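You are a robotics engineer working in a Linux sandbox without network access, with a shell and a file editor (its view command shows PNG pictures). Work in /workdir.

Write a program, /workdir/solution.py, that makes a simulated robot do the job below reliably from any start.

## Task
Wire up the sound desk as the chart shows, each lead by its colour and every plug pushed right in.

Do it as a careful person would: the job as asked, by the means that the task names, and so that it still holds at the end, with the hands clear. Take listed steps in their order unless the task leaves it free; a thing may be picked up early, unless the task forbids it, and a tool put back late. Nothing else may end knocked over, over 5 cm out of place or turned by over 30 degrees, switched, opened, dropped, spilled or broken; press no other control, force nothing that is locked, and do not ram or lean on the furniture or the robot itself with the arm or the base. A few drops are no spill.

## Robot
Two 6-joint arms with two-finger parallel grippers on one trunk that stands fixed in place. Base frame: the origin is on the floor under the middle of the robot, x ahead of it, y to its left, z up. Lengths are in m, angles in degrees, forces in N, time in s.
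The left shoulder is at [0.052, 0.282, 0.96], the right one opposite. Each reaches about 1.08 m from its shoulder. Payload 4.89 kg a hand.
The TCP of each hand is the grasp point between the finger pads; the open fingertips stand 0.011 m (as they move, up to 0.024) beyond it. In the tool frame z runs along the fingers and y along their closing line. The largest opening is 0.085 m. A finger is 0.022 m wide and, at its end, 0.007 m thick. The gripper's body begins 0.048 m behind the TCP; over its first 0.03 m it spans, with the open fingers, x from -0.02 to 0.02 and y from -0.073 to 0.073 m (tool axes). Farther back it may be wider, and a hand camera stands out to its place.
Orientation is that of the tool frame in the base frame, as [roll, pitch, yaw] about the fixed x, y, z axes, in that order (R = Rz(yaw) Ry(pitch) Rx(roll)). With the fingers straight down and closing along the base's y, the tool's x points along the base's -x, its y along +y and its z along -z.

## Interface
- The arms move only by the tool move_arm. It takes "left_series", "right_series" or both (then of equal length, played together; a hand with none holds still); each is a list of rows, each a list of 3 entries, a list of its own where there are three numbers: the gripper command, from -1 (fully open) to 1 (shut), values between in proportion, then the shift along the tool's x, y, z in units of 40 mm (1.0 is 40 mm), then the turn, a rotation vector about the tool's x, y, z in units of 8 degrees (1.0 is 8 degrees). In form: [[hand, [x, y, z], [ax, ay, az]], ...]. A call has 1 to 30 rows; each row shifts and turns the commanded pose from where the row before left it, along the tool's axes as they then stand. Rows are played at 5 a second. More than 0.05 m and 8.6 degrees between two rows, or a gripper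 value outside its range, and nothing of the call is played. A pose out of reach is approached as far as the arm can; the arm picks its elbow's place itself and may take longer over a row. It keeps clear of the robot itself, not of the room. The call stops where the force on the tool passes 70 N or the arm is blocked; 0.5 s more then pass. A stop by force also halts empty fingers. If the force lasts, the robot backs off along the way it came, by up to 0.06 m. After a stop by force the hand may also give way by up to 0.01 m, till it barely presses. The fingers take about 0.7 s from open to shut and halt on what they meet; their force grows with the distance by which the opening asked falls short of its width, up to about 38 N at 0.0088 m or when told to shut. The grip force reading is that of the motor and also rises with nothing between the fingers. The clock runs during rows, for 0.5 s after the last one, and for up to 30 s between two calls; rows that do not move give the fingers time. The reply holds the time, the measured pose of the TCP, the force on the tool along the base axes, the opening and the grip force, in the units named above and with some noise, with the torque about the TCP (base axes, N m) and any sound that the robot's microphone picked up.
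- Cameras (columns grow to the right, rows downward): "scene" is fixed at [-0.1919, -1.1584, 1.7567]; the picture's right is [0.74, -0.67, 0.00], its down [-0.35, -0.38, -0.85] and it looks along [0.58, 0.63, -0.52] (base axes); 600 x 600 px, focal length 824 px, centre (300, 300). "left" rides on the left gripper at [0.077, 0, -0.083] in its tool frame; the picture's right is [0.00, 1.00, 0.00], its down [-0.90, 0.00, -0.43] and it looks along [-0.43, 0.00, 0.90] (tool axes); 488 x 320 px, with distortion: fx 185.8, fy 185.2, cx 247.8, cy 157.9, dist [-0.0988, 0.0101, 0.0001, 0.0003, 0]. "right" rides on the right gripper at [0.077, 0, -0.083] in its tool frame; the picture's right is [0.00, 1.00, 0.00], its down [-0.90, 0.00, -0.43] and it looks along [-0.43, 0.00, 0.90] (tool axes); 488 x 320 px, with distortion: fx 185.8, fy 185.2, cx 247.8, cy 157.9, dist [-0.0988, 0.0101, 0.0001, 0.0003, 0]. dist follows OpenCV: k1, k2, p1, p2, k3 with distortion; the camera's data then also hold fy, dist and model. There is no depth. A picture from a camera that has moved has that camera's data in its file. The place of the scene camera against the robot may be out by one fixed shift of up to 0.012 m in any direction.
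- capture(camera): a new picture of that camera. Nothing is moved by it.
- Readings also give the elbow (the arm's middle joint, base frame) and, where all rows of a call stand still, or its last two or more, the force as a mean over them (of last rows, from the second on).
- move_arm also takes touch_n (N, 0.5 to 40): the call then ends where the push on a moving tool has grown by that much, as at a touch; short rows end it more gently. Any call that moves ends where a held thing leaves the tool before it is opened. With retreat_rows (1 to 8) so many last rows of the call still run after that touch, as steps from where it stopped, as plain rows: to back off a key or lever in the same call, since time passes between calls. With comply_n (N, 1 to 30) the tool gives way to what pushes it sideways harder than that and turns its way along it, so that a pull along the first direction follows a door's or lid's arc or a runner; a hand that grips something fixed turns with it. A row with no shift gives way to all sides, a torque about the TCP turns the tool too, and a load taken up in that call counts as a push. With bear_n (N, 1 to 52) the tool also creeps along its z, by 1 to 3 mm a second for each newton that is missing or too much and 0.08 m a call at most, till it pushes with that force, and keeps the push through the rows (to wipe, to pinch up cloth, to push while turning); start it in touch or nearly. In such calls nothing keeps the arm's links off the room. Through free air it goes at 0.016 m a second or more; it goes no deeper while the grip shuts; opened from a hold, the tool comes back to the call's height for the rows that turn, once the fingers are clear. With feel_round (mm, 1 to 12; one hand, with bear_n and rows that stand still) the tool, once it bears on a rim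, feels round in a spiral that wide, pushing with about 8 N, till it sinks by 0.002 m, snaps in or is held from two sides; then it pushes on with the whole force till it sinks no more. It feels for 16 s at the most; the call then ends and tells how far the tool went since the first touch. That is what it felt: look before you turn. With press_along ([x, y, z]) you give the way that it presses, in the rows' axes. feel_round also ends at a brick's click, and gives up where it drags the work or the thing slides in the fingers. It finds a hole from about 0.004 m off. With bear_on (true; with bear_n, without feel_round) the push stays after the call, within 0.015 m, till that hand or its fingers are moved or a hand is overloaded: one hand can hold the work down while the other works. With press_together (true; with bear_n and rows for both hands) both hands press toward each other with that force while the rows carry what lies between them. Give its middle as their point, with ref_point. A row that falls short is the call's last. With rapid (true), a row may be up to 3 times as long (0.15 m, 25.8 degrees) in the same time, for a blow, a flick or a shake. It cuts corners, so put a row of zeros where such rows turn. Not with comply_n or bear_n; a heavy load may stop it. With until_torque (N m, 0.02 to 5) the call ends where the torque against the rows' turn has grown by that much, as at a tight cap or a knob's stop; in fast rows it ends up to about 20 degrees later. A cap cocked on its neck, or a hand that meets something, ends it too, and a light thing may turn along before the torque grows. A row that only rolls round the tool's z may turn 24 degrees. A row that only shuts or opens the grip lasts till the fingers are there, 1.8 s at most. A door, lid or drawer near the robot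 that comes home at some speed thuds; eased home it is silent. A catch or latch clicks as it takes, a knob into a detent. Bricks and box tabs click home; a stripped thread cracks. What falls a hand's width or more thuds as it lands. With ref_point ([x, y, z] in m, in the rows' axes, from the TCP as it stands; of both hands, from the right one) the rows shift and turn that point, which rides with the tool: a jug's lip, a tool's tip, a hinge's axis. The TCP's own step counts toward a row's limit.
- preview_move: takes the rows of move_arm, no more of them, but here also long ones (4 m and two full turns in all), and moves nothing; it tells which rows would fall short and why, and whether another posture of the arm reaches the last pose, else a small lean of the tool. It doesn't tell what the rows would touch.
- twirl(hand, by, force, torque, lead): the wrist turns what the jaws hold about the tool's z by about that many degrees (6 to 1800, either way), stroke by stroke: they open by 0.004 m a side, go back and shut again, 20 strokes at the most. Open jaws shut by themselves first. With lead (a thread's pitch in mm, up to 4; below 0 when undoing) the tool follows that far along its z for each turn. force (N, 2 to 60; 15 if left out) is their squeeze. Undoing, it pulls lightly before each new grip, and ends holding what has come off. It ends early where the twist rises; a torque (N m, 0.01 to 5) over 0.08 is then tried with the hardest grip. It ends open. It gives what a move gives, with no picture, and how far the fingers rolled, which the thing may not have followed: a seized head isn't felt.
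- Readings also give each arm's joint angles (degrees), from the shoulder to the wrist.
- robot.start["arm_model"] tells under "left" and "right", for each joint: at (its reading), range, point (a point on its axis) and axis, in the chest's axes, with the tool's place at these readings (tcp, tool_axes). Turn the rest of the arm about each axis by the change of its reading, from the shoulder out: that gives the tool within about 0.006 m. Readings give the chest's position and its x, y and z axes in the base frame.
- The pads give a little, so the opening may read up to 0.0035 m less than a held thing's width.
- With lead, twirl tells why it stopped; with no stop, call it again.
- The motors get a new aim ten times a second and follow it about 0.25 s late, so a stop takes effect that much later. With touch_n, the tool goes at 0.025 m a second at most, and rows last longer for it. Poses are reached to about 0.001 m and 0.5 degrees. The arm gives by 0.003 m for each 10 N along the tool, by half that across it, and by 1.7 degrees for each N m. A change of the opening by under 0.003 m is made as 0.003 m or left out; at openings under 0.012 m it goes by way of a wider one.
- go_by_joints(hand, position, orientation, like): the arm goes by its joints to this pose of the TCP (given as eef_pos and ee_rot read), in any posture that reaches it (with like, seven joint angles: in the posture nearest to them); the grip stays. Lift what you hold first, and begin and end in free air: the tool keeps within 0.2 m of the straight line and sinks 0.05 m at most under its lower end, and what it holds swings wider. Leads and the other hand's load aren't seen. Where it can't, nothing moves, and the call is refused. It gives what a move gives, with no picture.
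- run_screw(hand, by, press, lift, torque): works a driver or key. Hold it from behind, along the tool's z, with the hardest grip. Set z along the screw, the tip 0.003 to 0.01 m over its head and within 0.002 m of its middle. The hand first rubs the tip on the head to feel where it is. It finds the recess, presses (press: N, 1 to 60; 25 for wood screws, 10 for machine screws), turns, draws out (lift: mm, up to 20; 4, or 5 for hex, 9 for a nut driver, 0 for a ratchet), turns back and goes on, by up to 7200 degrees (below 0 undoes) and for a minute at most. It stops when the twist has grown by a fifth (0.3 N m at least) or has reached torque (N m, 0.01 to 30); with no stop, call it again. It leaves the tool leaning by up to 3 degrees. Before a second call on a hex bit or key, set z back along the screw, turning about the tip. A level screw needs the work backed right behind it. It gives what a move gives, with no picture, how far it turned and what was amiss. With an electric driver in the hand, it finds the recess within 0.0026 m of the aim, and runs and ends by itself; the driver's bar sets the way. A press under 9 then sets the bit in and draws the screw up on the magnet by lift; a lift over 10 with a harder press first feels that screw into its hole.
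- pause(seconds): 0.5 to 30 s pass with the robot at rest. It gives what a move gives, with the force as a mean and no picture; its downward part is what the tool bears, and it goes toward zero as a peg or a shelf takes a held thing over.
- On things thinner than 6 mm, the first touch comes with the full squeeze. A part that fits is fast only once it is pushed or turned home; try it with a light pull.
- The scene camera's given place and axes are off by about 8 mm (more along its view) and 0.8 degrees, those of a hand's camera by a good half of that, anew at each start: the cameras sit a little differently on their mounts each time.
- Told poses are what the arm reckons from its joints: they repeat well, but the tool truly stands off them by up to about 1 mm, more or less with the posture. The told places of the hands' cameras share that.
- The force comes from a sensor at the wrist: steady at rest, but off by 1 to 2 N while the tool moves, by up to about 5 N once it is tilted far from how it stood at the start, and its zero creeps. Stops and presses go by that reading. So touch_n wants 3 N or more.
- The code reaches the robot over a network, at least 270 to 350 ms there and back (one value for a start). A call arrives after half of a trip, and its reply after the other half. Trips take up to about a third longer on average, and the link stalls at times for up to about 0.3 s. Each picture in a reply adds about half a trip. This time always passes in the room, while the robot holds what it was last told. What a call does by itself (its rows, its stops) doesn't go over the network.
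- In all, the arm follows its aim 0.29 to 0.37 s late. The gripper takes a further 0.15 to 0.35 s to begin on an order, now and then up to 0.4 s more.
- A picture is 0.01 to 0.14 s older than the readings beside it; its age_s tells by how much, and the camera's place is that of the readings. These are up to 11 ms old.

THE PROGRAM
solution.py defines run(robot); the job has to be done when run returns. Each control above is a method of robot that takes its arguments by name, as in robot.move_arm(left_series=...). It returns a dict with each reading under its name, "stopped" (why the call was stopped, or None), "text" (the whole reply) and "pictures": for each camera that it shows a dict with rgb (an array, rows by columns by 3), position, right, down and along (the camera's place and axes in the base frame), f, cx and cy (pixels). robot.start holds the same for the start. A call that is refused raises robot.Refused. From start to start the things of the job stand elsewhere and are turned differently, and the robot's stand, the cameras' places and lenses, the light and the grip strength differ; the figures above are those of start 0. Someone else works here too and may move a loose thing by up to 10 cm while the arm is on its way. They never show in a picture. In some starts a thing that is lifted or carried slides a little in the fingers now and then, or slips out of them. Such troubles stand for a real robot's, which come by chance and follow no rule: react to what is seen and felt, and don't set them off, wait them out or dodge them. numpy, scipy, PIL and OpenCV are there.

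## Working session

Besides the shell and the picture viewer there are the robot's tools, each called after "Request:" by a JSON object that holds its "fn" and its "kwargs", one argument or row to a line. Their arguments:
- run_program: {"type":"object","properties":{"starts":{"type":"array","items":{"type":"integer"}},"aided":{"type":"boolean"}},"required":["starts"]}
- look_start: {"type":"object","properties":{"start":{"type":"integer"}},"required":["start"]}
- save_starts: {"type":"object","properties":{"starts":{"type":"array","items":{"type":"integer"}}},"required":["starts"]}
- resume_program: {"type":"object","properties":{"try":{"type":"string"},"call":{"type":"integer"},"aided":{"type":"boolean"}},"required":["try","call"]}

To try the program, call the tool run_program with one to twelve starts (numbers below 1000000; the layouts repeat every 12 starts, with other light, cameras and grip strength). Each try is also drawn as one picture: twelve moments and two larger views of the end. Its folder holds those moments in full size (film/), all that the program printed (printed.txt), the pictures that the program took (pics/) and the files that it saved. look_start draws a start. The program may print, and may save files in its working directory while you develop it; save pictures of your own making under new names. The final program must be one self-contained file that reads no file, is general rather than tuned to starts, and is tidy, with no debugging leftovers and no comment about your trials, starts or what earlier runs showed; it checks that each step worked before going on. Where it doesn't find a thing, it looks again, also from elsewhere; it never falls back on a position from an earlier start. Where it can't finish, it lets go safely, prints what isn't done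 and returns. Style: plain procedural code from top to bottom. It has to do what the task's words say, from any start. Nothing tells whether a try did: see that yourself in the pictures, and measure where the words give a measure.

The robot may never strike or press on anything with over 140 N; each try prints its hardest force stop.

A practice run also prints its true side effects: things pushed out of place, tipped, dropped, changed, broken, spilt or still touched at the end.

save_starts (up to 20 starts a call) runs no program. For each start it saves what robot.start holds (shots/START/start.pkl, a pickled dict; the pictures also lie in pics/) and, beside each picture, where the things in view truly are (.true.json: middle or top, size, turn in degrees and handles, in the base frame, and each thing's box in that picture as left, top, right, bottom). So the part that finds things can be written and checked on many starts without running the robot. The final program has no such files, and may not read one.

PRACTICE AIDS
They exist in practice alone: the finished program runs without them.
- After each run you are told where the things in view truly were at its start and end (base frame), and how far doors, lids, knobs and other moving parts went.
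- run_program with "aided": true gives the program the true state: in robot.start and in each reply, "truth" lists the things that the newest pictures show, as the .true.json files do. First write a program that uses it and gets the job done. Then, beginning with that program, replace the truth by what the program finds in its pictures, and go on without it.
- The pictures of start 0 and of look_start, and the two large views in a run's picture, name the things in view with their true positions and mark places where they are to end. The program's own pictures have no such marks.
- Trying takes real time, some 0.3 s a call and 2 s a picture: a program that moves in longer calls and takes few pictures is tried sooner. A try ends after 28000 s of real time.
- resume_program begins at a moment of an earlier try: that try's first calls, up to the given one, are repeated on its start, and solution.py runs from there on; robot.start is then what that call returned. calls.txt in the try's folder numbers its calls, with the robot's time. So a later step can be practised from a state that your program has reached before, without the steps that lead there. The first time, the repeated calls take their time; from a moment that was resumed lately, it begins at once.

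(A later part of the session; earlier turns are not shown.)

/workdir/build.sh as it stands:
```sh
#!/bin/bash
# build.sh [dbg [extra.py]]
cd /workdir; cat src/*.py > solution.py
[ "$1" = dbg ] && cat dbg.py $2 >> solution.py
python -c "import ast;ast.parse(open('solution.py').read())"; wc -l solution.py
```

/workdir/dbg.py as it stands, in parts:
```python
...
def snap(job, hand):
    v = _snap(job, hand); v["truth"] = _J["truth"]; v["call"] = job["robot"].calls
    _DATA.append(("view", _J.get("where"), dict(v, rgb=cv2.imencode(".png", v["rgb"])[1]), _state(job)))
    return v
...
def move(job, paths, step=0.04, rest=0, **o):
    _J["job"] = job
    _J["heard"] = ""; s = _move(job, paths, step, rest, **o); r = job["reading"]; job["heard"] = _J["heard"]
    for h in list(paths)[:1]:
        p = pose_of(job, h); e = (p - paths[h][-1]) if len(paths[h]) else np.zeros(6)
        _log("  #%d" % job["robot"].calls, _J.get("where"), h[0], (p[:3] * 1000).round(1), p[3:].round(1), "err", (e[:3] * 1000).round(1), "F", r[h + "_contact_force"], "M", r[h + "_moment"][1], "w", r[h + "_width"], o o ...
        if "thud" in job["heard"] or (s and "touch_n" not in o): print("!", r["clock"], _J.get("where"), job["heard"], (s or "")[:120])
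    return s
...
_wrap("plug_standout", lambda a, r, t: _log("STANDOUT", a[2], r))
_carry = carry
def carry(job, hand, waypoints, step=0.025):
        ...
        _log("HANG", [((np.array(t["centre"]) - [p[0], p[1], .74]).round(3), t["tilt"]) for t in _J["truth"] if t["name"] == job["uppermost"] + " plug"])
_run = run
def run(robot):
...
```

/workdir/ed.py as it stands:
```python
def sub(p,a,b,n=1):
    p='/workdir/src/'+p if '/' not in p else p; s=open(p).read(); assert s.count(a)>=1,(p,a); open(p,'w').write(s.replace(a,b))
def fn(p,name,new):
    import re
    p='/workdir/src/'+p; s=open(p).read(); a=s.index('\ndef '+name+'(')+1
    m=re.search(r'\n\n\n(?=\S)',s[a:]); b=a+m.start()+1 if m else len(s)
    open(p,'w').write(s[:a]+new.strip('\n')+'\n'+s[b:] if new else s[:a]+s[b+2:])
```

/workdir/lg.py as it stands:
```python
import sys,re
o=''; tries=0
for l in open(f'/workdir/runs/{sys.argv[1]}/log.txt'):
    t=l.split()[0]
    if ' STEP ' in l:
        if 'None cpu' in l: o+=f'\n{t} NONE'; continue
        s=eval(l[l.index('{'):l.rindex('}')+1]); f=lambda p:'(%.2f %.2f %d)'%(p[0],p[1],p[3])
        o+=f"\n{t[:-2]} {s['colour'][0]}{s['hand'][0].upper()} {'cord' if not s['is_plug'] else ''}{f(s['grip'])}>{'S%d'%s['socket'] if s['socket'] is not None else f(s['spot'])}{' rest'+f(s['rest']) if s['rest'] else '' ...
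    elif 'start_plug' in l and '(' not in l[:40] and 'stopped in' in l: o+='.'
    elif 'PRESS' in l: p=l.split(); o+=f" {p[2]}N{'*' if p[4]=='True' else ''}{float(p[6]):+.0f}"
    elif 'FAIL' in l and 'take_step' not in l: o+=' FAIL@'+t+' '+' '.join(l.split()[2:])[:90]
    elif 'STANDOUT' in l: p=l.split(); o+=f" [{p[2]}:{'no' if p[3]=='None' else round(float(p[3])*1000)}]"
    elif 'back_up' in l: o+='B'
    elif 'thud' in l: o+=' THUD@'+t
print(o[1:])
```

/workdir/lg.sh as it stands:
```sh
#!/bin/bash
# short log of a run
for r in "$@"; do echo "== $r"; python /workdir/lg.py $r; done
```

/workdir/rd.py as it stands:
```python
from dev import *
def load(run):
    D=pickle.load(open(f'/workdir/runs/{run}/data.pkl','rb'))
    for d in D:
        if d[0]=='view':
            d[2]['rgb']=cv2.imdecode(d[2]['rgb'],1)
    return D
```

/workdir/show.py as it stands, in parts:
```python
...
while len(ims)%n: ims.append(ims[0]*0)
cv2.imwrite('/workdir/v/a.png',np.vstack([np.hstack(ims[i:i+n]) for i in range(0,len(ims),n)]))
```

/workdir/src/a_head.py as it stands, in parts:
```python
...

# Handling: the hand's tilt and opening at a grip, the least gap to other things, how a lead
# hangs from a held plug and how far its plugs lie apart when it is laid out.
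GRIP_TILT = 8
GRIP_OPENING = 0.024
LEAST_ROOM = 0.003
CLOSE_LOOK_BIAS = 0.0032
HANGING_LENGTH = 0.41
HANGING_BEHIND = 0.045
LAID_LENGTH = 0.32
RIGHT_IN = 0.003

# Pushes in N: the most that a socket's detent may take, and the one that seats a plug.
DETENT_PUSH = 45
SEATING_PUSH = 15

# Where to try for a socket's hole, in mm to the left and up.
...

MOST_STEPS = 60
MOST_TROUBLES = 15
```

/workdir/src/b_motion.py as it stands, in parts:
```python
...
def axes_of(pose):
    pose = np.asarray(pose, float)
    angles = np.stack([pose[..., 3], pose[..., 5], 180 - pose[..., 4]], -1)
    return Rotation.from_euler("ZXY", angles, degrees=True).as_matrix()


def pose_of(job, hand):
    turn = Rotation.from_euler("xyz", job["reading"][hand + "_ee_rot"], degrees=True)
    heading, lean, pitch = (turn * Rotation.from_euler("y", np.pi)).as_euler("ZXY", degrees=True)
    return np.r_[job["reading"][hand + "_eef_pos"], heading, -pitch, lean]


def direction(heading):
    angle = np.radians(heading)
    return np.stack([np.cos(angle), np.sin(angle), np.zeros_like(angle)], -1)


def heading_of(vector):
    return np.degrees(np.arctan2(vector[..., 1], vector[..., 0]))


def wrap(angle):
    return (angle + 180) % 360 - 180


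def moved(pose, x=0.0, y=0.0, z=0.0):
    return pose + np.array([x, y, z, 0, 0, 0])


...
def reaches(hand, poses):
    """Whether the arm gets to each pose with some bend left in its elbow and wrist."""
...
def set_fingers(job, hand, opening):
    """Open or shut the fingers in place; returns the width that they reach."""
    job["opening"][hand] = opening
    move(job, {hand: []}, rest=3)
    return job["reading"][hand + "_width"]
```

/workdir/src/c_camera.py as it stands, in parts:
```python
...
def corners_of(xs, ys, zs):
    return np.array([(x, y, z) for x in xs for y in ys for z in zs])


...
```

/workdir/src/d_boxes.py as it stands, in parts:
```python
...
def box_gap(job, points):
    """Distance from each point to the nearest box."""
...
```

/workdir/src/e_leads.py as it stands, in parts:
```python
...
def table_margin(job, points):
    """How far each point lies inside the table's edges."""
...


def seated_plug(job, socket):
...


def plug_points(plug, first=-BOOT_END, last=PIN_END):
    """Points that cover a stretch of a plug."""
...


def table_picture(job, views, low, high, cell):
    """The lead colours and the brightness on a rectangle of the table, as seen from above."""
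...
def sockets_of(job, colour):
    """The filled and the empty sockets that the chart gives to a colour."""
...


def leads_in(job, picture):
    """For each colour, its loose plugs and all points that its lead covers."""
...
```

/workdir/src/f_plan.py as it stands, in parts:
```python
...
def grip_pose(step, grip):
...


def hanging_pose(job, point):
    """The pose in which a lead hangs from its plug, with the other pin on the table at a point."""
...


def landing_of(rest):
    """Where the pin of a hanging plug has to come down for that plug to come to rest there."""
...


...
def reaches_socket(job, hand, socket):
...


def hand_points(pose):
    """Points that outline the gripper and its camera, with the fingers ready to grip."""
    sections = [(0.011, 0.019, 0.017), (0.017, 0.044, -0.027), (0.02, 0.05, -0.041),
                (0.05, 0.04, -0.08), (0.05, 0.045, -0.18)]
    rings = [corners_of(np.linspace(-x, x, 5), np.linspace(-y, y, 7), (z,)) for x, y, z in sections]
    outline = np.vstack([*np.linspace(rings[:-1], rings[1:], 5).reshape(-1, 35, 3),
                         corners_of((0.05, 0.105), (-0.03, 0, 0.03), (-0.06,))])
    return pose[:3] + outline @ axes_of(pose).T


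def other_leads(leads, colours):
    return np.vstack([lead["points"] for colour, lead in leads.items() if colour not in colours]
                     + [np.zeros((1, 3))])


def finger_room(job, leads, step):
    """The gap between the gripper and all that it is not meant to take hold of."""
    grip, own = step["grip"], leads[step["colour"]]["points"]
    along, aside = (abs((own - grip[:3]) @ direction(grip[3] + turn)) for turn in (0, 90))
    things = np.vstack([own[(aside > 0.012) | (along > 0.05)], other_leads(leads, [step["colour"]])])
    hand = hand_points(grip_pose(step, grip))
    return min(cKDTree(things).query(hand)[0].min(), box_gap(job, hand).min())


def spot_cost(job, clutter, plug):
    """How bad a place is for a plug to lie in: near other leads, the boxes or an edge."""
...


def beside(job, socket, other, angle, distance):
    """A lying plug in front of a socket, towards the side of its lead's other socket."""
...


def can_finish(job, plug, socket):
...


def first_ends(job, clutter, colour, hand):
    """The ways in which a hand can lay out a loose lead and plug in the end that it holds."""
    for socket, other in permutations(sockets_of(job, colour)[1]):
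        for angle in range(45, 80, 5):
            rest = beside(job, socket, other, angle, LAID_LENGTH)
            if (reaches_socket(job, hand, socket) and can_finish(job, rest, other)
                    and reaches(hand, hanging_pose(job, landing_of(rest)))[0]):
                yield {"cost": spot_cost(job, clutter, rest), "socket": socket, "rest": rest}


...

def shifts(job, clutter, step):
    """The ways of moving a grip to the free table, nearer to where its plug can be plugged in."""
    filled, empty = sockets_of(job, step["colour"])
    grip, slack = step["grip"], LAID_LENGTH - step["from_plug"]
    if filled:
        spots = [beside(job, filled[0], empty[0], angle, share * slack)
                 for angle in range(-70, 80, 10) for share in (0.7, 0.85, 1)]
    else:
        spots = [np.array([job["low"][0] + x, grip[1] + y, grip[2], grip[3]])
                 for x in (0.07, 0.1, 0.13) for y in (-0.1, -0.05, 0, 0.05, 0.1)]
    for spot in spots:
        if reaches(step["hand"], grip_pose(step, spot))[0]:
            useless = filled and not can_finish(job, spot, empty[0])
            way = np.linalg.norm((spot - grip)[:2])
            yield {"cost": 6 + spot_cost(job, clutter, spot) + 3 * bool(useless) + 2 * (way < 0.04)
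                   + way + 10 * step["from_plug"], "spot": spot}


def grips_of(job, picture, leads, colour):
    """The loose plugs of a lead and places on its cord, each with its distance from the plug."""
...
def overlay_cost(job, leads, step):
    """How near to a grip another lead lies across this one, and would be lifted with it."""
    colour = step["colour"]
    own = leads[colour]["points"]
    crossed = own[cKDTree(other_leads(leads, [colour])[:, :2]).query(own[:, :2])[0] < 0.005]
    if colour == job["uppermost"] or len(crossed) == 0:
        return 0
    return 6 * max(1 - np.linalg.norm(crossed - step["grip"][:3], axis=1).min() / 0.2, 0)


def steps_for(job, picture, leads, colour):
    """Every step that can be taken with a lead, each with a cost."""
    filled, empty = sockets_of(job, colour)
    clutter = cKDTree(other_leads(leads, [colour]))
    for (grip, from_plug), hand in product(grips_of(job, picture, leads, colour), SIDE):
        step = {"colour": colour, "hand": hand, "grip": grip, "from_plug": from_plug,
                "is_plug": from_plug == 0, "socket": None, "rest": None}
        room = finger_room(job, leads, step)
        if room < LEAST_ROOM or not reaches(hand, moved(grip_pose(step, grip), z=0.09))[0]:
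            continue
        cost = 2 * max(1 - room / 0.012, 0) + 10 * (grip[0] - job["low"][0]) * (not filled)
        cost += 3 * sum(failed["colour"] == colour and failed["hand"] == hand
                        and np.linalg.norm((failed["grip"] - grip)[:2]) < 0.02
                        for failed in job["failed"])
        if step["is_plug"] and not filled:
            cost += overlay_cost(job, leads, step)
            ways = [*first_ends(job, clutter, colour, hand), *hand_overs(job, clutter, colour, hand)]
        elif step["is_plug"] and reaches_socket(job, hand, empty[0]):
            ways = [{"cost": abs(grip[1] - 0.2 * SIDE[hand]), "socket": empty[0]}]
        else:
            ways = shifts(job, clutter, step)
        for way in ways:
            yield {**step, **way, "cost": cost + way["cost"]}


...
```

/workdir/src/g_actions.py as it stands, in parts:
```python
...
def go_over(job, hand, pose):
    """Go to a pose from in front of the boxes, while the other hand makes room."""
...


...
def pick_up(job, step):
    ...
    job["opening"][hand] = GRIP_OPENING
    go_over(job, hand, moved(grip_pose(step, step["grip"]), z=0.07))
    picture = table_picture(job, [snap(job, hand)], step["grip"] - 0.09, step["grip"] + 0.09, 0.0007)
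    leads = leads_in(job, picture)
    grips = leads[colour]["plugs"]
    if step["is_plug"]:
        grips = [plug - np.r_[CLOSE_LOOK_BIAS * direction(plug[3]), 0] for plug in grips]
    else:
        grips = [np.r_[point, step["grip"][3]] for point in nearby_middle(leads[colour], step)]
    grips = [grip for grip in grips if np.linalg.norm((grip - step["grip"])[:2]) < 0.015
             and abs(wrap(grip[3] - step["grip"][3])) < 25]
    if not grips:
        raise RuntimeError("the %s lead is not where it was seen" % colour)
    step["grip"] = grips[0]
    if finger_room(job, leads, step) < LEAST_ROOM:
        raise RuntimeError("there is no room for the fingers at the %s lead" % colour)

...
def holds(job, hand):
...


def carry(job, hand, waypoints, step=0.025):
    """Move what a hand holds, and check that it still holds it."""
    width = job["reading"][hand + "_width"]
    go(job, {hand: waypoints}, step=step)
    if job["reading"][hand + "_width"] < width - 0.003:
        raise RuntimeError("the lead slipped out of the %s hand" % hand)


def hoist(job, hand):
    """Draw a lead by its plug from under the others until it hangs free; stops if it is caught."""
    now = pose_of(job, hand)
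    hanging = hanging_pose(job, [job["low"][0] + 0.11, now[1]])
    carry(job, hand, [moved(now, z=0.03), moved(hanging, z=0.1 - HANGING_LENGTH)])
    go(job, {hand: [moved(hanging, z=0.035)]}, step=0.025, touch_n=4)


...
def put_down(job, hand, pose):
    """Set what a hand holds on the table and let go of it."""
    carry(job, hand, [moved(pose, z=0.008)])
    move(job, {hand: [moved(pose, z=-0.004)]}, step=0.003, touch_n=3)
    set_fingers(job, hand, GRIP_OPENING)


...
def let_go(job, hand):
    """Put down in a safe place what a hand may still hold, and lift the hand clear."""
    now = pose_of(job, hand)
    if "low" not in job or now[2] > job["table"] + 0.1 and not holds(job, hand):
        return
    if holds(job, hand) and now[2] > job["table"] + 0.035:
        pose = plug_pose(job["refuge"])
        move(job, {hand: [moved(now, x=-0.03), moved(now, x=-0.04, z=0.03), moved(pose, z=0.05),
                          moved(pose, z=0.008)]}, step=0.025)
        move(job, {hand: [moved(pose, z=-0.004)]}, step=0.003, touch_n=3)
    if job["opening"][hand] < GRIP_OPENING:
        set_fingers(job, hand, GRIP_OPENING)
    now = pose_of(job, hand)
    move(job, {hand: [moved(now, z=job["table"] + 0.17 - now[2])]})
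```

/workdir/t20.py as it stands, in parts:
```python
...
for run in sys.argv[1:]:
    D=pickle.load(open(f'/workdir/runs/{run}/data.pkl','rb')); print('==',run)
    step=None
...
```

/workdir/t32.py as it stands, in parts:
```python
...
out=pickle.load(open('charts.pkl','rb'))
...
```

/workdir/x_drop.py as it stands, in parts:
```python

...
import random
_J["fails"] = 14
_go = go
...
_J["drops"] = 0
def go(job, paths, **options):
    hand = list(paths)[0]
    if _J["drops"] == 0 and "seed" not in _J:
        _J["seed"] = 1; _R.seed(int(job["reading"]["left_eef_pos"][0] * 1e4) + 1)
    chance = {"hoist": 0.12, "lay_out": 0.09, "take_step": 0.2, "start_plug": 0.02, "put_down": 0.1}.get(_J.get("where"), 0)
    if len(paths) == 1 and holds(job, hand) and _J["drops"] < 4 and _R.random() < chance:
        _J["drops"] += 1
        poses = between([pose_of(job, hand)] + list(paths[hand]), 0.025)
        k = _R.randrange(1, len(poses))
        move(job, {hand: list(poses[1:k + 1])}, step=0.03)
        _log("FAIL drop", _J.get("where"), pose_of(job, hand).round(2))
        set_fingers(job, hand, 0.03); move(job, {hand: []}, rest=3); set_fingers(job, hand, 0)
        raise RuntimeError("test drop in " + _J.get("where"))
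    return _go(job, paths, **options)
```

```bash
cd /workdir; ./lg.sh 023_start39 023_start42 023_start47 | cut -c1-200; cat t21.py
```

```text
== 023_start39
41 gL (0.63 0.06 -92)>S3 rest(0.69 0.42 120) c8.5.. 8N-0 12N-1 16N*-0
145 gL (0.66 0.40 89)>S1 c0.2. 9N-1 12N-2 19N*-1
220 rL (0.71 -0.02 106)>S5 rest(0.69 -0.22 -120) c9.3 FAIL@245.9 drop hoist [ 0.72 -0.03 0.81 75.8 20.3 0. ] FAIL@251.7 hoist test drop in hoist
259 rR (0.71 -0.01 94)>S5 rest(0.69 -0.22 -120) c1.3. 10N-0 13N-1 18N*-0
359 rR (0.66 -0.20 -90)>S7 c0.0. 9N-2 13N-2 17N*-1
432 bL (0.85 0.51 82)>S4 rest(0.69 -0.18 -120) c10.7 FAIL@459.4 drop hoist [ 0.74 0.5 0.89 0.08 49.8 0.32] THUD@461.6 FAIL@465.5 hoist test drop in hoist
469 bL (0.79 0.23 -66)>S4 rest(0.69 -0.18 -120) c3.4 FAIL@482.0 pick_up there is no room for the fingers at the blue lead
487 bL (0.77 0.59 82)>S4 rest(0.69 -0.18 -120) c3.4 FAIL@501.4 pick_up there is no room for the fingers at the blue lead
507 bL (0.79 0.23 -64)>S4 rest(0.69 -0.18 -120) c6.5 FAIL@520.4 pick_up there is no room for the fingers at the blue lead
526 bL (0.77 0.59 83)>S4 rest(0.69 -0.18 -120) c6.3 FAIL@539.8 pick_up there is no room for the fingers at the blue lead
545 bL (0.79 0.22 -66)>S4 rest(0.69 -0.18 -120) c9.3 FAIL@559.3 pick_up there is no room for the fingers at the blue lead
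564 yR (0.88 -0.35 -73)>(0.65 0.10 90) rest(0.65 -0.28 -90) c12.2 FAIL@586.7 drop hoist [ 0.73 -0.35 1.16 0.01 50. 0.26] THUD@588.7 FAIL@592.7 hoist test drop in hoist
595 yR (0.68 -0.31 46)>(0.65 0.10 90) rest(0.65 -0.28 -90) c2.2
649 yL (0.65 0.10 86)>S2 rest(0.67 0.44 125) c0.8 FAIL@704.0 drop lay_out [ 0.79 0.2 0.92 0.23 16.2 0.1 ] FAIL@709.9 lay_out test drop in lay_out
713 yL (0.64 0.41 80)>S2 rest(0.67 0.44 125) c0.7. 10N-0 14N-1 19N*-1
814 yL (0.65 0.44 107)>S0 c0.2. 9N-1 12N-2 20N*-2
889 bL cord(0.74 0.35 -85)>(0.68 0.40 -85) c17.1 FAIL@895.3 pick_up there is no room for the fingers at the blue lead
901 bL (0.79 0.22 -67)>S4 rest(0.69 -0.18 -120) c25.2 FAIL@914.2 pick_up there is no room for the fingers at the blue lead
919 bL (0.79 0.23 -66)>S4 rest(0.69 -0.18 -120) c28.7 FAIL@932.5 pick_up there is no room for the fingers at the blue lead
938 bL (0.79 0.22 -64)>S4 rest(0.69 -0.18 -120) c31.6 FAIL@950.8 pick_up there is no room for the fingers at the blue lead
956 bL (0.77 0.59 82)>S4 rest(0.69 -0.18 -120) c17.4 FAIL@969.3 pick_up there is no room for the fingers at the blue lead
975 bL (0.79 0.23 -65)>S4 rest(0.69 -0.18 -120) c34.9
== 023_start42
43 gL (0.64 -0.04 -93)>S3 rest(0.67 0.30 125) c8.7. 11N-1 12N-1 18N*-1
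150 gL (0.65 0.28 89)>S1 c0.1.. 8N-1 12N-2 15N*-0
224 rR (0.72 -0.05 92)>S5 rest(0.77 -0.35 -105) c9.8. FAIL@287.5 drop start_plug [ 0.81 -0.04 0.79 0.16 7.8 -0.3 ] FAIL@293.6 start_plug test drop in start_plug [5:no]
307 rR (0.74 -0.28 -53)>S5 rest(0.77 -0.35 -105) c1.9. 10N+0 11N-1 17N*-0
407 rR (0.74 -0.28 -53)>S7 c0.1.. 8N-0 13N-2 17N*-0
479 yR (0.70 -0.31 -77)>(0.65 0.15 90) rest(0.65 -0.23 -90) c10.4 FAIL@522.7 drop lay_out [ 0.65 0.11 0.94 66.33 19.3 0.09] THUD@525.1 FAIL@529.0 lay_out test drop in lay_out
532 yL (0.62 -0.18 -91)>S2 rest(0.67 0.34 125) c0.5. 10N-0 12N-1 18N*-0
641 yL (0.65 0.34 94)>S0 c0.1.. 8N-1 12N-2 19N*-2
717 bL (0.83 0.41 91)>(0.65 0.00 -90) rest(0.65 0.38 90) c12.6
774 bR (0.65 -0.00 -88)>S4 rest(0.69 -0.28 -120) c0.7.. 8N-0 11N-1 19N*+1
878 bR (0.68 -0.24 -73)>S6 c0.1. FAIL@908.3 drop start_plug [ 0.81 -0.11 0.79 -0.09 7.7 0.1 ] FAIL@914.3 start_plug test drop in start_plug [6:no]
926 bR cord(0.70 -0.11 -24)>(0.78 -0.20 -110) c9.7 FAIL@931.8 pick_up there is no room for the fingers at the blue lead
936 pL (0.74 0.35 93)>(0.65 0.05 -90) rest(0.65 0.43 90) c13.5
994 pR (0.65 0.04 -88)>S8 rest(0.69 -0.47 -120) c0.7.. 9N-1 13N-1 18N*+1
1101 pR (0.69 -0.43 -68)>S9 c0.2B 19N+3B.. 10N-1 14N-2 19N*+0
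1191.1 NONE
1194 bL cord(0.68 -0.06 -108)>(0.78 -0.07 -140) c18.5
1236 bL cord(0.68 -0.03 -100)>(0.78 -0.07 -140) c9.4 FAIL@1242.7 pick_up the blue lead is not where it was seen
1249 bR cord(0.68 -0.03 -94)>(0.78 -0.07 -140) c9.2 FAIL@1255.6 pick_up the blue lead is not where it was seen
1261 bL cord(0.71 -0.10 -52)>(0.79 0.18 110) c10.2 FAIL@1267.3 pick_up there is no room for the fingers at the blue lead
1272 bR cord(0.69 -0.09 -57)>(0.78 -0.20 -110) c10.2 FAIL@1282.4 pick_up the fingers came down on something at the blue lead
1287 bL cord(0.69 -0.09 -58)>(0.78 -0.13 -120) c10.5 FAIL@1297.8 pick_up the fingers came down on something at the blue lead
1303 bR cord(0.69 -0.07 -70)>(0.79 -0.17 -110) c10.5 FAIL@1313.0 pick_up the fingers came down on something at the blue lead
1318 bR cord(0.68 -0.05 -84)>(0.78 -0.09 -130) c10.7
1348 bR (0.79 -0.22 -56)>S6 c1.3. 11N-0 12N-1 16N*+0 [0:1] [1:1] [2:0] [3:0] [4:0] [5:0] [6:0] [7:1] [8:-1] [9:1]
== 023_start47
42 gL (0.62 -0.14 -102)>S3 rest(0.69 0.22 120) c8.3. 10N-0 13N-1 15N*-1
145 gL (0.66 0.20 91)>S1 c0.0
183 gR (0.66 0.20 95)>S1 c0.4.. 9N+7 11N+6 12N-2 20N*-2
266 rR (0.69 -0.46 -91)>S5 rest(0.69 -0.42 -120) c9.1 FAIL@294.7 drop hoist [ 0.74 -0.45 0.96 0.18 50. 0.06] THUD@296.7 FAIL@300.6 hoist test drop in hoist
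304 rR (0.69 -0.23 79)>S5 rest(0.69 -0.42 -120) c1.1 FAIL@347.7 drop lay_out [ 0.71 -0.42 1.18 0.1 50.1 0. ] THUD@349.7 FAIL@353.7 lay_out test drop in lay_out
356 rR (0.64 -0.48 -134)>S5 rest(0.69 -0.42 -120) c0.6 FAIL@403.5 drop lay_out [ 0.71 -0.47 1.17 0.02 50.2 -0.06] THUD@405.5 FAIL@409.2 lay_out test drop in lay_out
412 rR (0.67 -0.47 67)>S5 rest(0.69 -0.42 -120) c0.9.. 9N-0 11N-1 17N*+0
510 rR (0.68 -0.38 -76)>S7 c0.2. 8N-0 14N-2 16N*-1
583 yR (0.80 -0.57 -82)>S2 rest(0.67 0.24 125) c10.2.. 9N+7 11N+7 13N-1 15N*-1
699 yL (0.66 0.21 76)>S0 c0.0B 19N+1B.. 8N+7 11N+2 18N*+1
799 pL (0.77 0.34 86)>(0.65 0.00 -90) rest(0.65 0.38 90) c11.2
855 pR (0.65 -0.01 -88)>S8 rest(0.69 -0.57 -120) c0.7.. 10N-1 12N-1 20N*-0
961 pR (0.69 -0.51 -57)>S9 c0.3.. 10N-2 13N-2 17N*-1
1035 bL (0.80 0.22 90)>(0.65 0.00 -90) rest(0.65 0.38 90) c16.5
1093 bR (0.65 -0.00 -88)>S4 rest(0.77 -0.41 -105) c2.2.. 9N-0 12N-1 18N*+0
1196 bR (0.73 -0.35 -63)>S6 c1.3 FAIL@1209.4 pick_up there is no room for the fingers at the blue lead
1214 bR cord(0.69 -0.27 -67)>(0.79 -0.28 -110) c8.6
1242.9 NONE
1246 bR cord(0.76 -0.28 -93)>(0.71 -0.28 -130) c9.9 FAIL@1252.5 pick_up there is no room for the fingers at the blue lead
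1258 bR cord(0.73 -0.20 -80)>(0.78 -0.17 -140) c10.4 FAIL@1264.5 pick_up there is no room for the fingers at the blue lead
1270.4 NONE
1273 bR cord(0.76 -0.28 -90)>(0.71 -0.28 -130) c12.8 FAIL@1280.0 pick_up there is no room for the fingers at the blue lead
1286 bR cord(0.73 -0.20 -82)>(0.78 -0.17 -140) c13.4 FAIL@1291.9 pick_up there is no room for the fingers at the blue lead
1297.9 NONE
1301 bR cord(0.76 -0.28 -90)>(0.71 -0.28 -130) c15.9 FAIL@1307.5 pick_up there is no room for the fingers at the blue lead
1313 bR cord(0.73 -0.20 -82)>(0.78 -0.17 -140) c16.4 FAIL@1319.7 pick_up there is no room for the fingers at the blue lead
1325.5 NONE
from rd import *
import sys
f=lambda p:'(%.2f %.2f %d)'%(p[0],p[1],p[3])
def d_(s): return s and f"{s['colour'][0]}{s['hand'][0].upper()} {f(s['grip'])}>{'S%d'%s['socket'] if s['socket'] is not None else f(s['spot'])}{' rest'+f(s['rest']) if s['rest'] is not None else ''} c{s['cost']:.1f}"
for run in sys.argv[1:]:
    D=load(run); print('==',run)
    for i,d in enumerate(D):
        if d[0]=='step':
            job=dict(d[3]); s=choose_step(job,table_picture(job,[D[i-2][2],D[i-1][2]],job['low'],job['high'],0.0015))
            a,b=d_(d[2]),d_(s)
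            if a is None or b is None or a.split(' c')[0]!=b.split(' c')[0]: print(a,' => ',b)
```

```bash
cd /workdir && cat > showt.py <<'E'
# showt.py run:time ... -> views logged nearest to those clock times
import sys,pickle,cv2,numpy as np,re
ims=[]
for a in sys.argv[1:]:
    run,t=a.split(':'); t=float(t)
    D=pickle.load(open(f'/workdir/runs/{run}/data.pkl','rb')); V=[d for d in D if d[0]=='view']
    calls=[(float(l.split()[0]),int(l.split()[1][1:])) for l in open(f'/workdir/runs/{run}/log.txt') if l.split()[1].startswith('#')]
    c=min(calls,key=lambda e:abs(e[0]-t))[1]
    d=min(V,key=lambda d:abs(d[2]['call']-c-1)); im=cv2.imdecode(d[2]['rgb'],1)[::-1,::-1,::-1].copy()
    cv2.putText(im,f"{a} {d[2]['call']} {d[1]} {d[2]['hand']}",(3,14),0,0.5,(0,255,255),1); ims.append(im)
n=min(3,len(ims)) if len(ims)!=4 else 2
while len(ims)%n: ims.append(ims[0]*0)
cv2.imwrite('/workdir/v/a.png',np.vstack([np.hstack(ims[i:i+n]) for i in range(0,len(ims),n)]))
E
python showt.py 023_start39:482 023_start39:501.4 023_start39:468 023_start47:1209.4 023_start47:1252.5 023_start47:1264.5 023_start42:931.8 023_start42:1190 023_start42:1278
```

```text
(no output)
```

View /workdir/v/a.png

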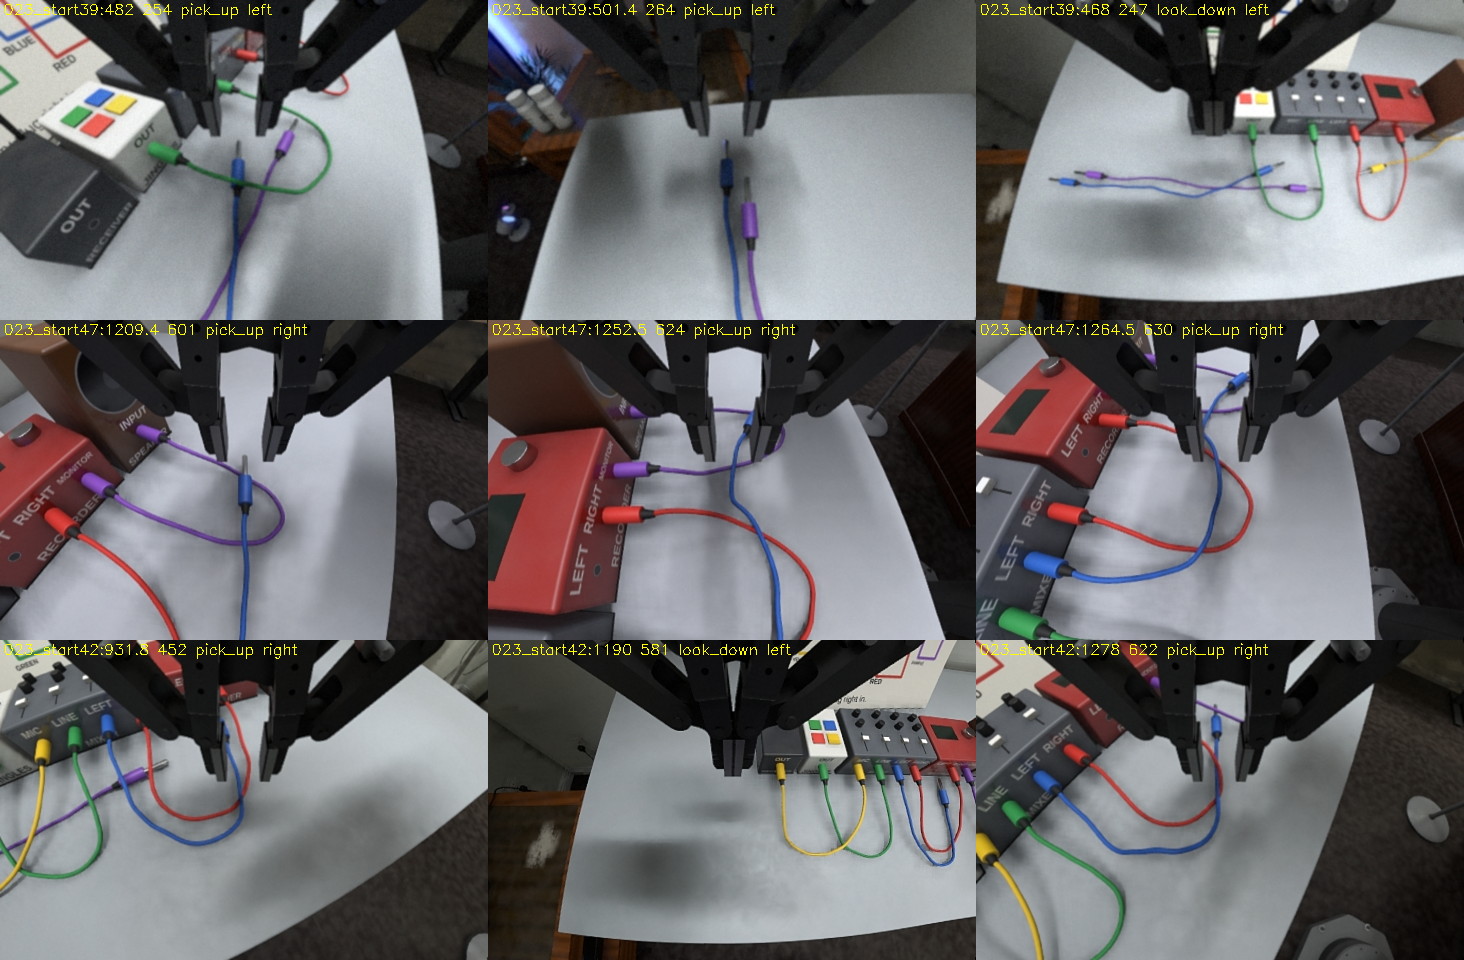

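```bash
cd /workdir && cat > t33.py <<'E'
import glob,re,numpy as np
rows=[]
for f in sorted(glob.glob('runs/02[0-9]*/log.txt')):
    L=open(f).read().split('\n'); steps=[]
    for l in L:
        if ' STEP {' in l: steps.append([eval(l[l.index('{'):l.rindex('}')+1]),True,None])
        elif 'FAIL' in l and steps: steps[-1][1]=False
        elif steps and 'start_plug' in l and '#' in l: steps[-1][2]=[float(x) for x in re.search(r'\[(.*?)\]',l).group(1).split()]
    for (a,ok,p),(b,_,_) in zip(steps,steps[1:]):
        if ok and a['socket'] is not None and a['rest'] and b['colour']==a['colour'] and b['is_plug']:
            s=np.sign(a['rest'][3]); y=p[1]/1000
            rows.append((180-abs(a['rest'][3]),s,a['rest'][0],s*(a['rest'][1]-y),b['grip'][0],s*(b['grip'][1]-y),s*b['grip'][3],a['hand']=='left'))
R=np.array(rows); np.set_printoptions(precision=3,suppress=True)
for ang in np.unique(R[:,0].round()):
    r=R[R[:,0].round()==ang]; print(ang,len(r),r.mean(0)[2:7],r.std(0)[4:7],r.min(0)[4:7],r.max(0)[4:7])
E
python t33.py; cat ed.py
```

```text
55.0 15 [ 0.667  0.262  0.648  0.245 91.334] [0.008 0.014 9.649] [ 0.633  0.207 71.85 ] [  0.667   0.263 107.004]
60.0 62 [ 0.691  0.277  0.672  0.251 81.864] [ 0.011  0.014 10.524] [ 0.653  0.207 54.282] [ 0.69   0.275 98.207]
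75.0 5 [ 0.768  0.31   0.74   0.247 59.033] [0.005 0.011 4.726] [ 0.733  0.233 52.944] [ 0.745  0.262 63.955]
def sub(p,a,b,n=1):
    p='/workdir/src/'+p if '/' not in p else p; s=open(p).read(); assert s.count(a)>=1,(p,a); open(p,'w').write(s.replace(a,b))
def fn(p,name,new):
    import re
    p='/workdir/src/'+p; s=open(p).read(); a=s.index('\ndef '+name+'(')+1
    m=re.search(r'\n\n\n(?=\S)',s[a:]); b=a+m.start()+1 if m else len(s)
    open(p,'w').write(s[:a]+new.strip('\n')+'\n'+s[b:] if new else s[:a]+s[b+2:])
```

```bash
cd /workdir && python - <<'E'
from ed import *
sub('a_head.py','''# Handling: the hand's tilt and opening at a grip, the least gap to other things, how a lead
# hangs from a held plug and how far its plugs lie apart when it is laid out.
GRIP_TILT = 8
GRIP_OPENING = 0.024
LEAST_ROOM = 0.003
CLOSE_LOOK_BIAS = 0.0032
HANGING_LENGTH = 0.41
HANGING_BEHIND = 0.045
LAID_LENGTH = 0.32
RIGHT_IN = 0.003

# Pushes in N: the most that a socket's detent may take, and the one that seats a plug.
DETENT_PUSH = 45
SEATING_PUSH = 15
''','''# Gripping: the hand's tilt at a plug, its openings, the least gap to other things, and how much
# too far off a barrel's rounded top makes it look from the hand's camera.
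GRIP_TILT = 8
PLUG_OPENING = 0.02
CORD_OPENING = 0.013
RELEASE_OPENING = 0.024
LEAST_ROOM = 0.003
CLOSE_LOOK_BIAS = 0.0032

# How a lead hangs from a held plug, and how far its plugs lie apart when it is laid out.
HANGING_LENGTH = 0.41
HANGING_BEHIND = 0.045
LAID_LENGTH = 0.32

# Pushes in N: the most that a socket's detent may take, and the one that seats a plug.
DETENT_PUSH = 45
SEATING_PUSH = 15

# A plug that is seen to stand out by no more than this is right in.
RIGHT_IN = 0.003
''')
sub('a_head.py','MOST_STEPS = 60\nMOST_TROUBLES = 15','MOST_STEPS = 70\nMOST_TROUBLES = 25')
sub('g_actions.py','set_fingers(job, hand, GRIP_OPENING)','set_fingers(job, hand, RELEASE_OPENING)')
sub('g_actions.py','job["opening"][hand] < GRIP_OPENING','job["opening"][hand] < RELEASE_OPENING')
fn('f_plan.py','hand_points','''
def grip_opening(step):
    return PLUG_OPENING if step["is_plug"] else CORD_OPENING


def hand_points(step):
    """Points that outline the gripper and its camera, with the fingers ready to grip."""
    pose, half = grip_pose(step, step["grip"]), grip_opening(step) / 2
    sections = [(0.011, half + 0.007, 0.017), (0.017, half + 0.032, -0.027), (0.02, 0.05, -0.041),
                (0.05, 0.04, -0.08), (0.05, 0.045, -0.18)]
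    rings = [corners_of(np.linspace(-x, x, 5), np.linspace(-y, y, 7), (z,)) for x, y, z in sections]
    outline = np.vstack([*np.linspace(rings[:-1], rings[1:], 5).reshape(-1, 35, 3),
                         corners_of((0.05, 0.105), (-0.03, 0, 0.03), (-0.06,))])
    return pose[:3] + outline @ axes_of(pose).T


def hand_fits(job, step):
    """Whether the gripper stays clear of the boxes and of the plugs that sit in them."""
    hand = hand_points(step)
    gaps = [np.linalg.norm(hand[:, None] - plug_points(seated_plug(job, socket), last=0), axis=2)
            for socket in job["seated"]]
    return min(gap.min() for gap in gaps + [box_gap(job, hand)]) > LEAST_ROOM
''')
fn('f_plan.py','finger_room','''
def finger_room(leads, step):
    """The gap between the gripper and all of the leads that it is not meant to take hold of."""
    grip, own = step["grip"], leads[step["colour"]]["points"]
    ahead, aside = (abs((own - grip[:3]) @ direction(grip[3] + turn)) for turn in (0, 90))
    rest = own[(aside > 0.012) | (ahead > 0.05)]
    things = cKDTree(np.vstack([rest, other_leads(leads, step["colour"])]))
    return things.query(hand_points(step))[0].min()
''')
fn('f_plan.py','other_leads','''
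def other_leads(leads, own):
    return np.vstack([lead["points"] for colour, lead in leads.items() if colour != own]
                     + [np.zeros((1, 3))])
''')
sub('f_plan.py','other_leads(leads, [colour])','other_leads(leads, colour)')
fn('f_plan.py','first_ends','''
def as_settled(rest):
    """Where a laid-out plug ends up, once the cord has drawn it round towards its socket."""
    side, angle = np.sign(rest[3]), 180 - abs(rest[3])
    return rest - [0.02, side * 0.002 * (angle - 45), 0, side * 0.62 * angle]


def first_ends(job, clutter, colour, hand):
    """The ways in which a hand can lay out a loose lead and plug in the end that it holds."""
    for socket, other in permutations(sockets_of(job, colour)[1]):
        for angle in range(55, 80, 5):
            rest = beside(job, socket, other, angle, LAID_LENGTH)
            if (reaches_socket(job, hand, socket) and can_finish(job, as_settled(rest), other)
                    and reaches(hand, hanging_pose(job, landing_of(rest)))[0]):
                cost = spot_cost(job, clutter, as_settled(rest)) + spot_cost(job, clutter, rest) / 3
                yield {"cost": cost + angle / 200, "socket": socket, "rest": rest}
''')
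fn('f_plan.py','shifts','''
def shifts(job, clutter, step):
    """The ways of moving a grip so that its plug comes to lie free, and nearer to its socket."""
    filled, empty = sockets_of(job, step["colour"])
    grip, slack = step["grip"], LAID_LENGTH - step["from_plug"]
    if filled:
        spots = [beside(job, filled[0], empty[0], angle, share * slack)
                 for angle in range(-70, 80, 10) for share in (0.7, 0.85, 1)]
    else:
        spots = [np.array([job["low"][0] + x, grip[1] + y, grip[2], grip[3]])
                 for x in (0.07, 0.1, 0.13) for y in (-0.1, -0.05, 0, 0.05, 0.1)]
    for spot in spots:
        plug = spot + np.r_[step["from_plug"] * direction(spot[3]), 0]
        if reaches(step["hand"], grip_pose(step, spot))[0] and table_margin(job, spot) > 0.03:
            useless = bool(filled) and not can_finish(job, plug, empty[0])
            way = np.linalg.norm((spot - grip)[:2])
            yield {"cost": 6 + spot_cost(job, clutter, plug) + 3 * useless + 2 * (way < 0.04)
                   + way + 10 * step["from_plug"], "spot": spot}
''')
sub('f_plan.py','''        room = finger_room(job, leads, step)
        if room < LEAST_ROOM or not reaches(hand, moved(grip_pose(step, grip), z=0.09))[0]:
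            continue
        cost = 2 * max(1 - room / 0.012, 0) + 10 * (grip[0] - job["low"][0]) * (not filled)
        cost += 3 * sum(failed["colour"] == colour and failed["hand"] == hand
                        and np.linalg.norm((failed["grip"] - grip)[:2]) < 0.02
                        for failed in job["failed"])
''','''        if not (reaches(hand, moved(grip_pose(step, grip), z=0.09))[0] and hand_fits(job, step)):
            continue
        cost = np.interp(finger_room(leads, step), (0.001, LEAST_ROOM, 0.012), (8, 2, 0))
        cost += 10 * (grip[0] - job["low"][0]) * (not filled)
        cost += sum(4 + 2 * (failed["hand"] == hand) for failed in job["failed"]
                    if failed["colour"] == colour
                    and np.linalg.norm((failed["grip"] - grip)[:2]) < 0.02)
''')
fn('g_actions.py','nearby_middle','')
fn('g_actions.py','pick_up','''
def cord_grips(leads, step):
    """The grips on a cord near the planned one, those with most room for the fingers first."""
    points, planned, found = leads[step["colour"]]["points"], step["grip"], []
    for point in points[np.linalg.norm((points - planned[:3])[:, :2], axis=1) < 0.025][::10]:
        near = points[np.linalg.norm(points - point, axis=1) < 0.011]
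        way = np.linalg.svd(near - near.mean(0), full_matrices=False)[2][0]
        turn = wrap(2 * (heading_of(way) - planned[3])) / 2
        grip = np.r_[near.mean(0)[:2], planned[2], planned[3] + turn]
        found.append((finger_room(leads, dict(step, grip=grip)), grip))
    return [grip for room, grip in sorted(found, key=lambda entry: -entry[0]) if room > LEAST_ROOM]


def aim_grip(job, step):
    """Look at a planned grip from close by, and correct it."""
    hand, planned = step["hand"], step["grip"]
    job["opening"][hand] = grip_opening(step)
    go_over(job, hand, moved(grip_pose(step, planned), z=0.07))
    picture = table_picture(job, [snap(job, hand)], planned - 0.09, planned + 0.09, 0.0007)
    leads = leads_in(job, picture)
    if step["is_plug"]:
        grips = [plug - np.r_[CLOSE_LOOK_BIAS * direction(plug[3]), 0]
                 for plug in leads[step["colour"]]["plugs"]]
    else:
        grips = cord_grips(leads, step)
    for grip in grips:
        turn = wrap(grip[3] - planned[3])
        if (np.linalg.norm((grip - planned)[:2]) < 0.025 and abs(turn) < 25
                and hand_fits(job, dict(step, grip=grip))):
            return np.r_[grip[:3], planned[3] + turn]
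    raise RuntimeError("the %s lead cannot be gripped where it was seen" % step["colour"])


def pick_up(job, step):
    """Lower the fingers round a plug or a cord till they touch the table, and take hold."""
    hand, colour = step["hand"], step["colour"]
    pose = grip_pose(step, aim_grip(job, step))
    go(job, {hand: [moved(pose, z=0.04), moved(pose, z=0.017)]}, step=0.02)
    move(job, {hand: [moved(pose, z=-0.006)]}, step=0.003, touch_n=3)
    height = pose_of(job, hand)[2] + 0.0008
    if height > pose[2] + 0.004:
        raise RuntimeError("the fingers came down on something at the %s lead" % colour)
    pose[2] = height
    go(job, {hand: [pose]})
    width = set_fingers(job, hand, 0)
    if not (0.012 < width < 0.0155 if step["is_plug"] else 0.001 < width < 0.006):
        raise RuntimeError("the fingers did not close on the %s lead alone" % colour)
    job["uppermost"] = colour
''')
sub('g_actions.py','''def carry(job, hand, waypoints, step=0.025):
    """Move what a hand holds, and check that it still holds it."""
    width = job["reading"][hand + "_width"]
    go(job, {hand: waypoints}, step=step)''','''def carry(job, hand, waypoints, step=0.025, **options):
    """Move what a hand holds, and check that it still holds it."""
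    width = job["reading"][hand + "_width"]
    go(job, {hand: waypoints}, step=step, **options)''')
sub('g_actions.py','''        now = pose_of(job, hand)
        carry(job, hand, [moved(now, z=goal[2] - now[2]), goal])
''','''        now, lift = pose_of(job, hand), 0.5 * step["from_plug"]
        guard = {} if step["is_plug"] else {"touch_n": 5}
        carry(job, hand, [moved(now, z=goal[2] + lift - now[2]), moved(goal, z=lift)], **guard)
''')
s=open('dbg.py').read()
i=s.index('_carry = carry'); j=s.index('_run = run')
open('dbg.py','w').write(s[:i]+s[j:])
E
grep -n "GRIP_OPENING" src/*; python t21.py 023_start39 023_start42 023_start47 022_start32 022_start34 022_start26
```

```text
== 023_start39
gL (0.63 0.05 -92)>S3 rest(0.69 0.42 120) c8.5  =>  gL (0.63 0.05 -92)>S3 rest(0.67 0.40 125) c8.8
rL (0.71 -0.02 106)>S5 rest(0.69 -0.22 -120) c9.3  =>  rL (0.71 -0.02 106)>S5 rest(0.67 -0.21 -125) c9.6
rR (0.71 -0.00 94)>S5 rest(0.69 -0.22 -120) c1.3  =>  rR (0.81 -0.36 -63)>S5 rest(0.67 -0.21 -125) c2.5
bL (0.85 0.51 82)>S4 rest(0.69 -0.18 -120) c10.7  =>  bL (0.85 0.51 82)>S4 rest(0.67 -0.17 -125) c11.0
bL (0.79 0.23 -66)>S4 rest(0.69 -0.18 -120) c3.4  =>  bL (0.79 0.23 -66)>S4 rest(0.67 -0.17 -125) c4.1
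bL (0.77 0.59 82)>S4 rest(0.69 -0.18 -120) c3.4  =>  bL (0.77 0.59 82)>S4 rest(0.67 -0.17 -125) c4.6
bL (0.79 0.23 -64)>S4 rest(0.69 -0.18 -120) c6.5  =>  bL (0.77 0.59 82)>S4 rest(0.67 -0.17 -125) c10.0
bL (0.77 0.59 83)>S4 rest(0.69 -0.18 -120) c6.3  =>  bL (0.77 0.59 83)>S4 rest(0.67 -0.17 -125) c10.5
bL (0.79 0.22 -66)>S4 rest(0.69 -0.18 -120) c9.3  =>  bL (0.75 0.39 -102)>(0.71 0.49 -102) c10.8
yR (0.88 -0.35 -73)>(0.65 0.10 90) rest(0.65 -0.28 -90) c12.2  =>  bL (0.75 0.40 -101)>(0.71 0.50 -101) c10.5
bL (0.74 0.35 -85)>(0.68 0.40 -85) c17.1  =>  bL (0.74 0.35 -85)>(0.65 0.25 -85) c17.5
bL (0.79 0.22 -67)>S4 rest(0.69 -0.18 -120) c25.2  =>  bL (0.75 0.39 -103)>(0.71 0.49 -103) c18.8
bL (0.79 0.23 -66)>S4 rest(0.69 -0.18 -120) c28.7  =>  bL (0.75 0.38 -98)>(0.68 0.48 -98) c18.6
bL (0.79 0.22 -64)>S4 rest(0.69 -0.18 -120) c31.6  =>  bL (0.75 0.37 -98)>(0.68 0.47 -98) c18.8
bL (0.77 0.59 82)>S4 rest(0.69 -0.18 -120) c17.4  =>  bL (0.75 0.37 -99)>(0.68 0.47 -99) c18.6
bL (0.79 0.23 -65)>S4 rest(0.69 -0.18 -120) c34.9  =>  bL (0.75 0.40 -103)>(0.71 0.50 -103) c18.6
== 023_start42
rR (0.73 -0.05 92)>S5 rest(0.77 -0.35 -105) c9.8  =>  rR (0.73 -0.05 92)>S7 rest(0.67 0.11 125) c10.6
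rR (0.74 -0.28 -53)>S5 rest(0.77 -0.35 -105) c1.9  =>  rR (0.74 -0.28 -53)>S7 rest(0.67 0.11 125) c2.8
bL (0.83 0.41 91)>(0.65 0.00 -90) rest(0.65 0.38 90) c12.6  =>  bL (0.83 0.41 91)>S6 rest(0.67 0.16 125) c12.2
bR (0.70 -0.11 -24)>(0.78 -0.20 -110) c9.7  =>  bR (0.81 -0.13 -4)>S6 c7.4
pR (0.65 0.04 -88)>S8 rest(0.69 -0.47 -120) c0.7  =>  pR (0.65 0.04 -88)>S8 rest(0.67 -0.45 -125) c1.0
None  =>  None
bL (0.68 -0.06 -108)>(0.78 -0.07 -140) c18.5  =>  bR (0.81 -0.13 -4)>S6 c13.4
bL (0.68 -0.03 -100)>(0.78 -0.07 -140) c9.4  =>  bR (0.76 -0.18 -52)>S6 c8.0
bR (0.68 -0.03 -94)>(0.78 -0.07 -140) c9.2  =>  bR (0.76 -0.18 -56)>S6 c8.0
bL (0.71 -0.10 -52)>(0.79 0.18 110) c10.2  =>  bR (0.76 -0.18 -52)>S6 c8.0
bR (0.69 -0.09 -57)>(0.78 -0.20 -110) c10.2  =>  bR (0.76 -0.18 -51)>S6 c8.0
bL (0.69 -0.09 -58)>(0.78 -0.13 -120) c10.5  =>  bR (0.76 -0.18 -56)>S6 c8.0
bR (0.69 -0.07 -70)>(0.79 -0.18 -110) c10.5  =>  bR (0.76 -0.18 -52)>S6 c8.0
bR (0.68 -0.05 -84)>(0.78 -0.09 -130) c10.7  =>  bR (0.76 -0.18 -52)>S6 c8.0
== 023_start47
rR (0.69 -0.23 79)>S5 rest(0.69 -0.42 -120) c1.1  =>  rR (0.69 -0.23 79)>S5 rest(0.67 -0.41 -125) c1.4
rR (0.67 -0.47 67)>S5 rest(0.69 -0.42 -120) c0.9  =>  rR (0.67 -0.47 67)>S5 rest(0.67 -0.41 -125) c1.2
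bR (0.65 -0.00 -88)>S4 rest(0.77 -0.41 -105) c2.2  =>  bR (0.65 -0.00 -88)>S6 rest(0.67 0.06 125) c1.6
bR (0.69 -0.27 -67)>(0.79 -0.28 -110) c8.6  =>  bR (0.69 -0.27 -67)>(0.74 0.09 120) c7.7
None  =>  bR (0.73 -0.20 -80)>(0.78 0.02 120) c10.4
bR (0.76 -0.28 -93)>(0.71 -0.28 -130) c9.9  =>  bR (0.76 -0.28 -93)>(0.74 0.09 120) c9.6
bR (0.73 -0.20 -80)>(0.77 -0.17 -140) c10.4  =>  bR (0.73 -0.20 -80)>(0.78 0.02 120) c10.1
None  =>  bR (0.75 -0.32 -106)>(0.72 0.13 120) c9.9
bR (0.76 -0.28 -90)>(0.71 -0.28 -130) c12.8  =>  bR (0.75 -0.32 -106)>(0.72 0.13 120) c11.1
bR (0.73 -0.20 -82)>(0.77 -0.17 -140) c13.4  =>  bR (0.73 -0.36 -118)>S6 c12.8
None  =>  bR (0.75 -0.32 -106)>(0.72 0.13 120) c9.6
bR (0.76 -0.28 -90)>(0.71 -0.28 -130) c15.9  =>  bR (0.75 -0.32 -106)>(0.72 0.13 120) c10.7
bR (0.73 -0.20 -82)>(0.77 -0.17 -140) c16.4  =>  bR (0.73 -0.36 -118)>S6 c14.1
None  =>  bR (0.75 -0.32 -105)>(0.72 0.13 120) c10.4
== 022_start32
yR (0.82 -0.46 -89)>(0.65 0.00 90) rest(0.65 -0.38 -90) c12.0  =>  bL (0.86 0.40 82)>S6 rest(0.67 0.16 125) c11.3
== 022_start34
bL (0.89 0.51 76)>S4 rest(0.69 -0.18 -120) c11.1  =>  bL (0.89 0.51 76)>S4 rest(0.67 -0.16 -125) c11.4
== 022_start26
gL (0.73 0.39 100)>S3 rest(0.77 0.35 105) c9.4  =>  pL (0.68 0.39 95)>(0.77 0.10 -90) rest(0.77 0.48 90) c10.7
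yR (0.90 -0.50 -84)>(0.65 0.00 90) rest(0.65 -0.38 -90) c12.4  =>  bL (0.85 0.36 89)>S6 rest(0.67 0.16 125) c11.2
```

```bash
cd /workdir && python - <<'E'
from ed import *
sub('f_plan.py','cost + angle / 200','cost + abs(angle - 60) / 50')
sub('f_plan.py','''            way = np.linalg.norm((spot - grip)[:2])
            yield {"cost": 6 + spot_cost(job, clutter, plug) + 3 * useless + 2 * (way < 0.04)
                   + way + 10 * step["from_plug"], "spot": spot}''','''            way, turn = np.linalg.norm((spot - grip)[:2]), (spot - grip)[3]
            yield {"cost": 6 + spot_cost(job, clutter, plug) + 3 * useless + 2 * (way < 0.04)
                   + way + (turn / 80) ** 2 + 10 * step["from_plug"], "spot": spot}''')
E
sed -i 's/_J\["drops"\] < 4/_J["drops"] < 6/; s/"take_step": 0.2, "start_plug": 0.02/"take_step": 0.3, "start_plug": 0.03/; s/_J\["fails"\] = 14/_J["fails"] = 24/' x_drop.py; ./build.sh dbg x_drop.py
```

```text
1371 solution.py
```

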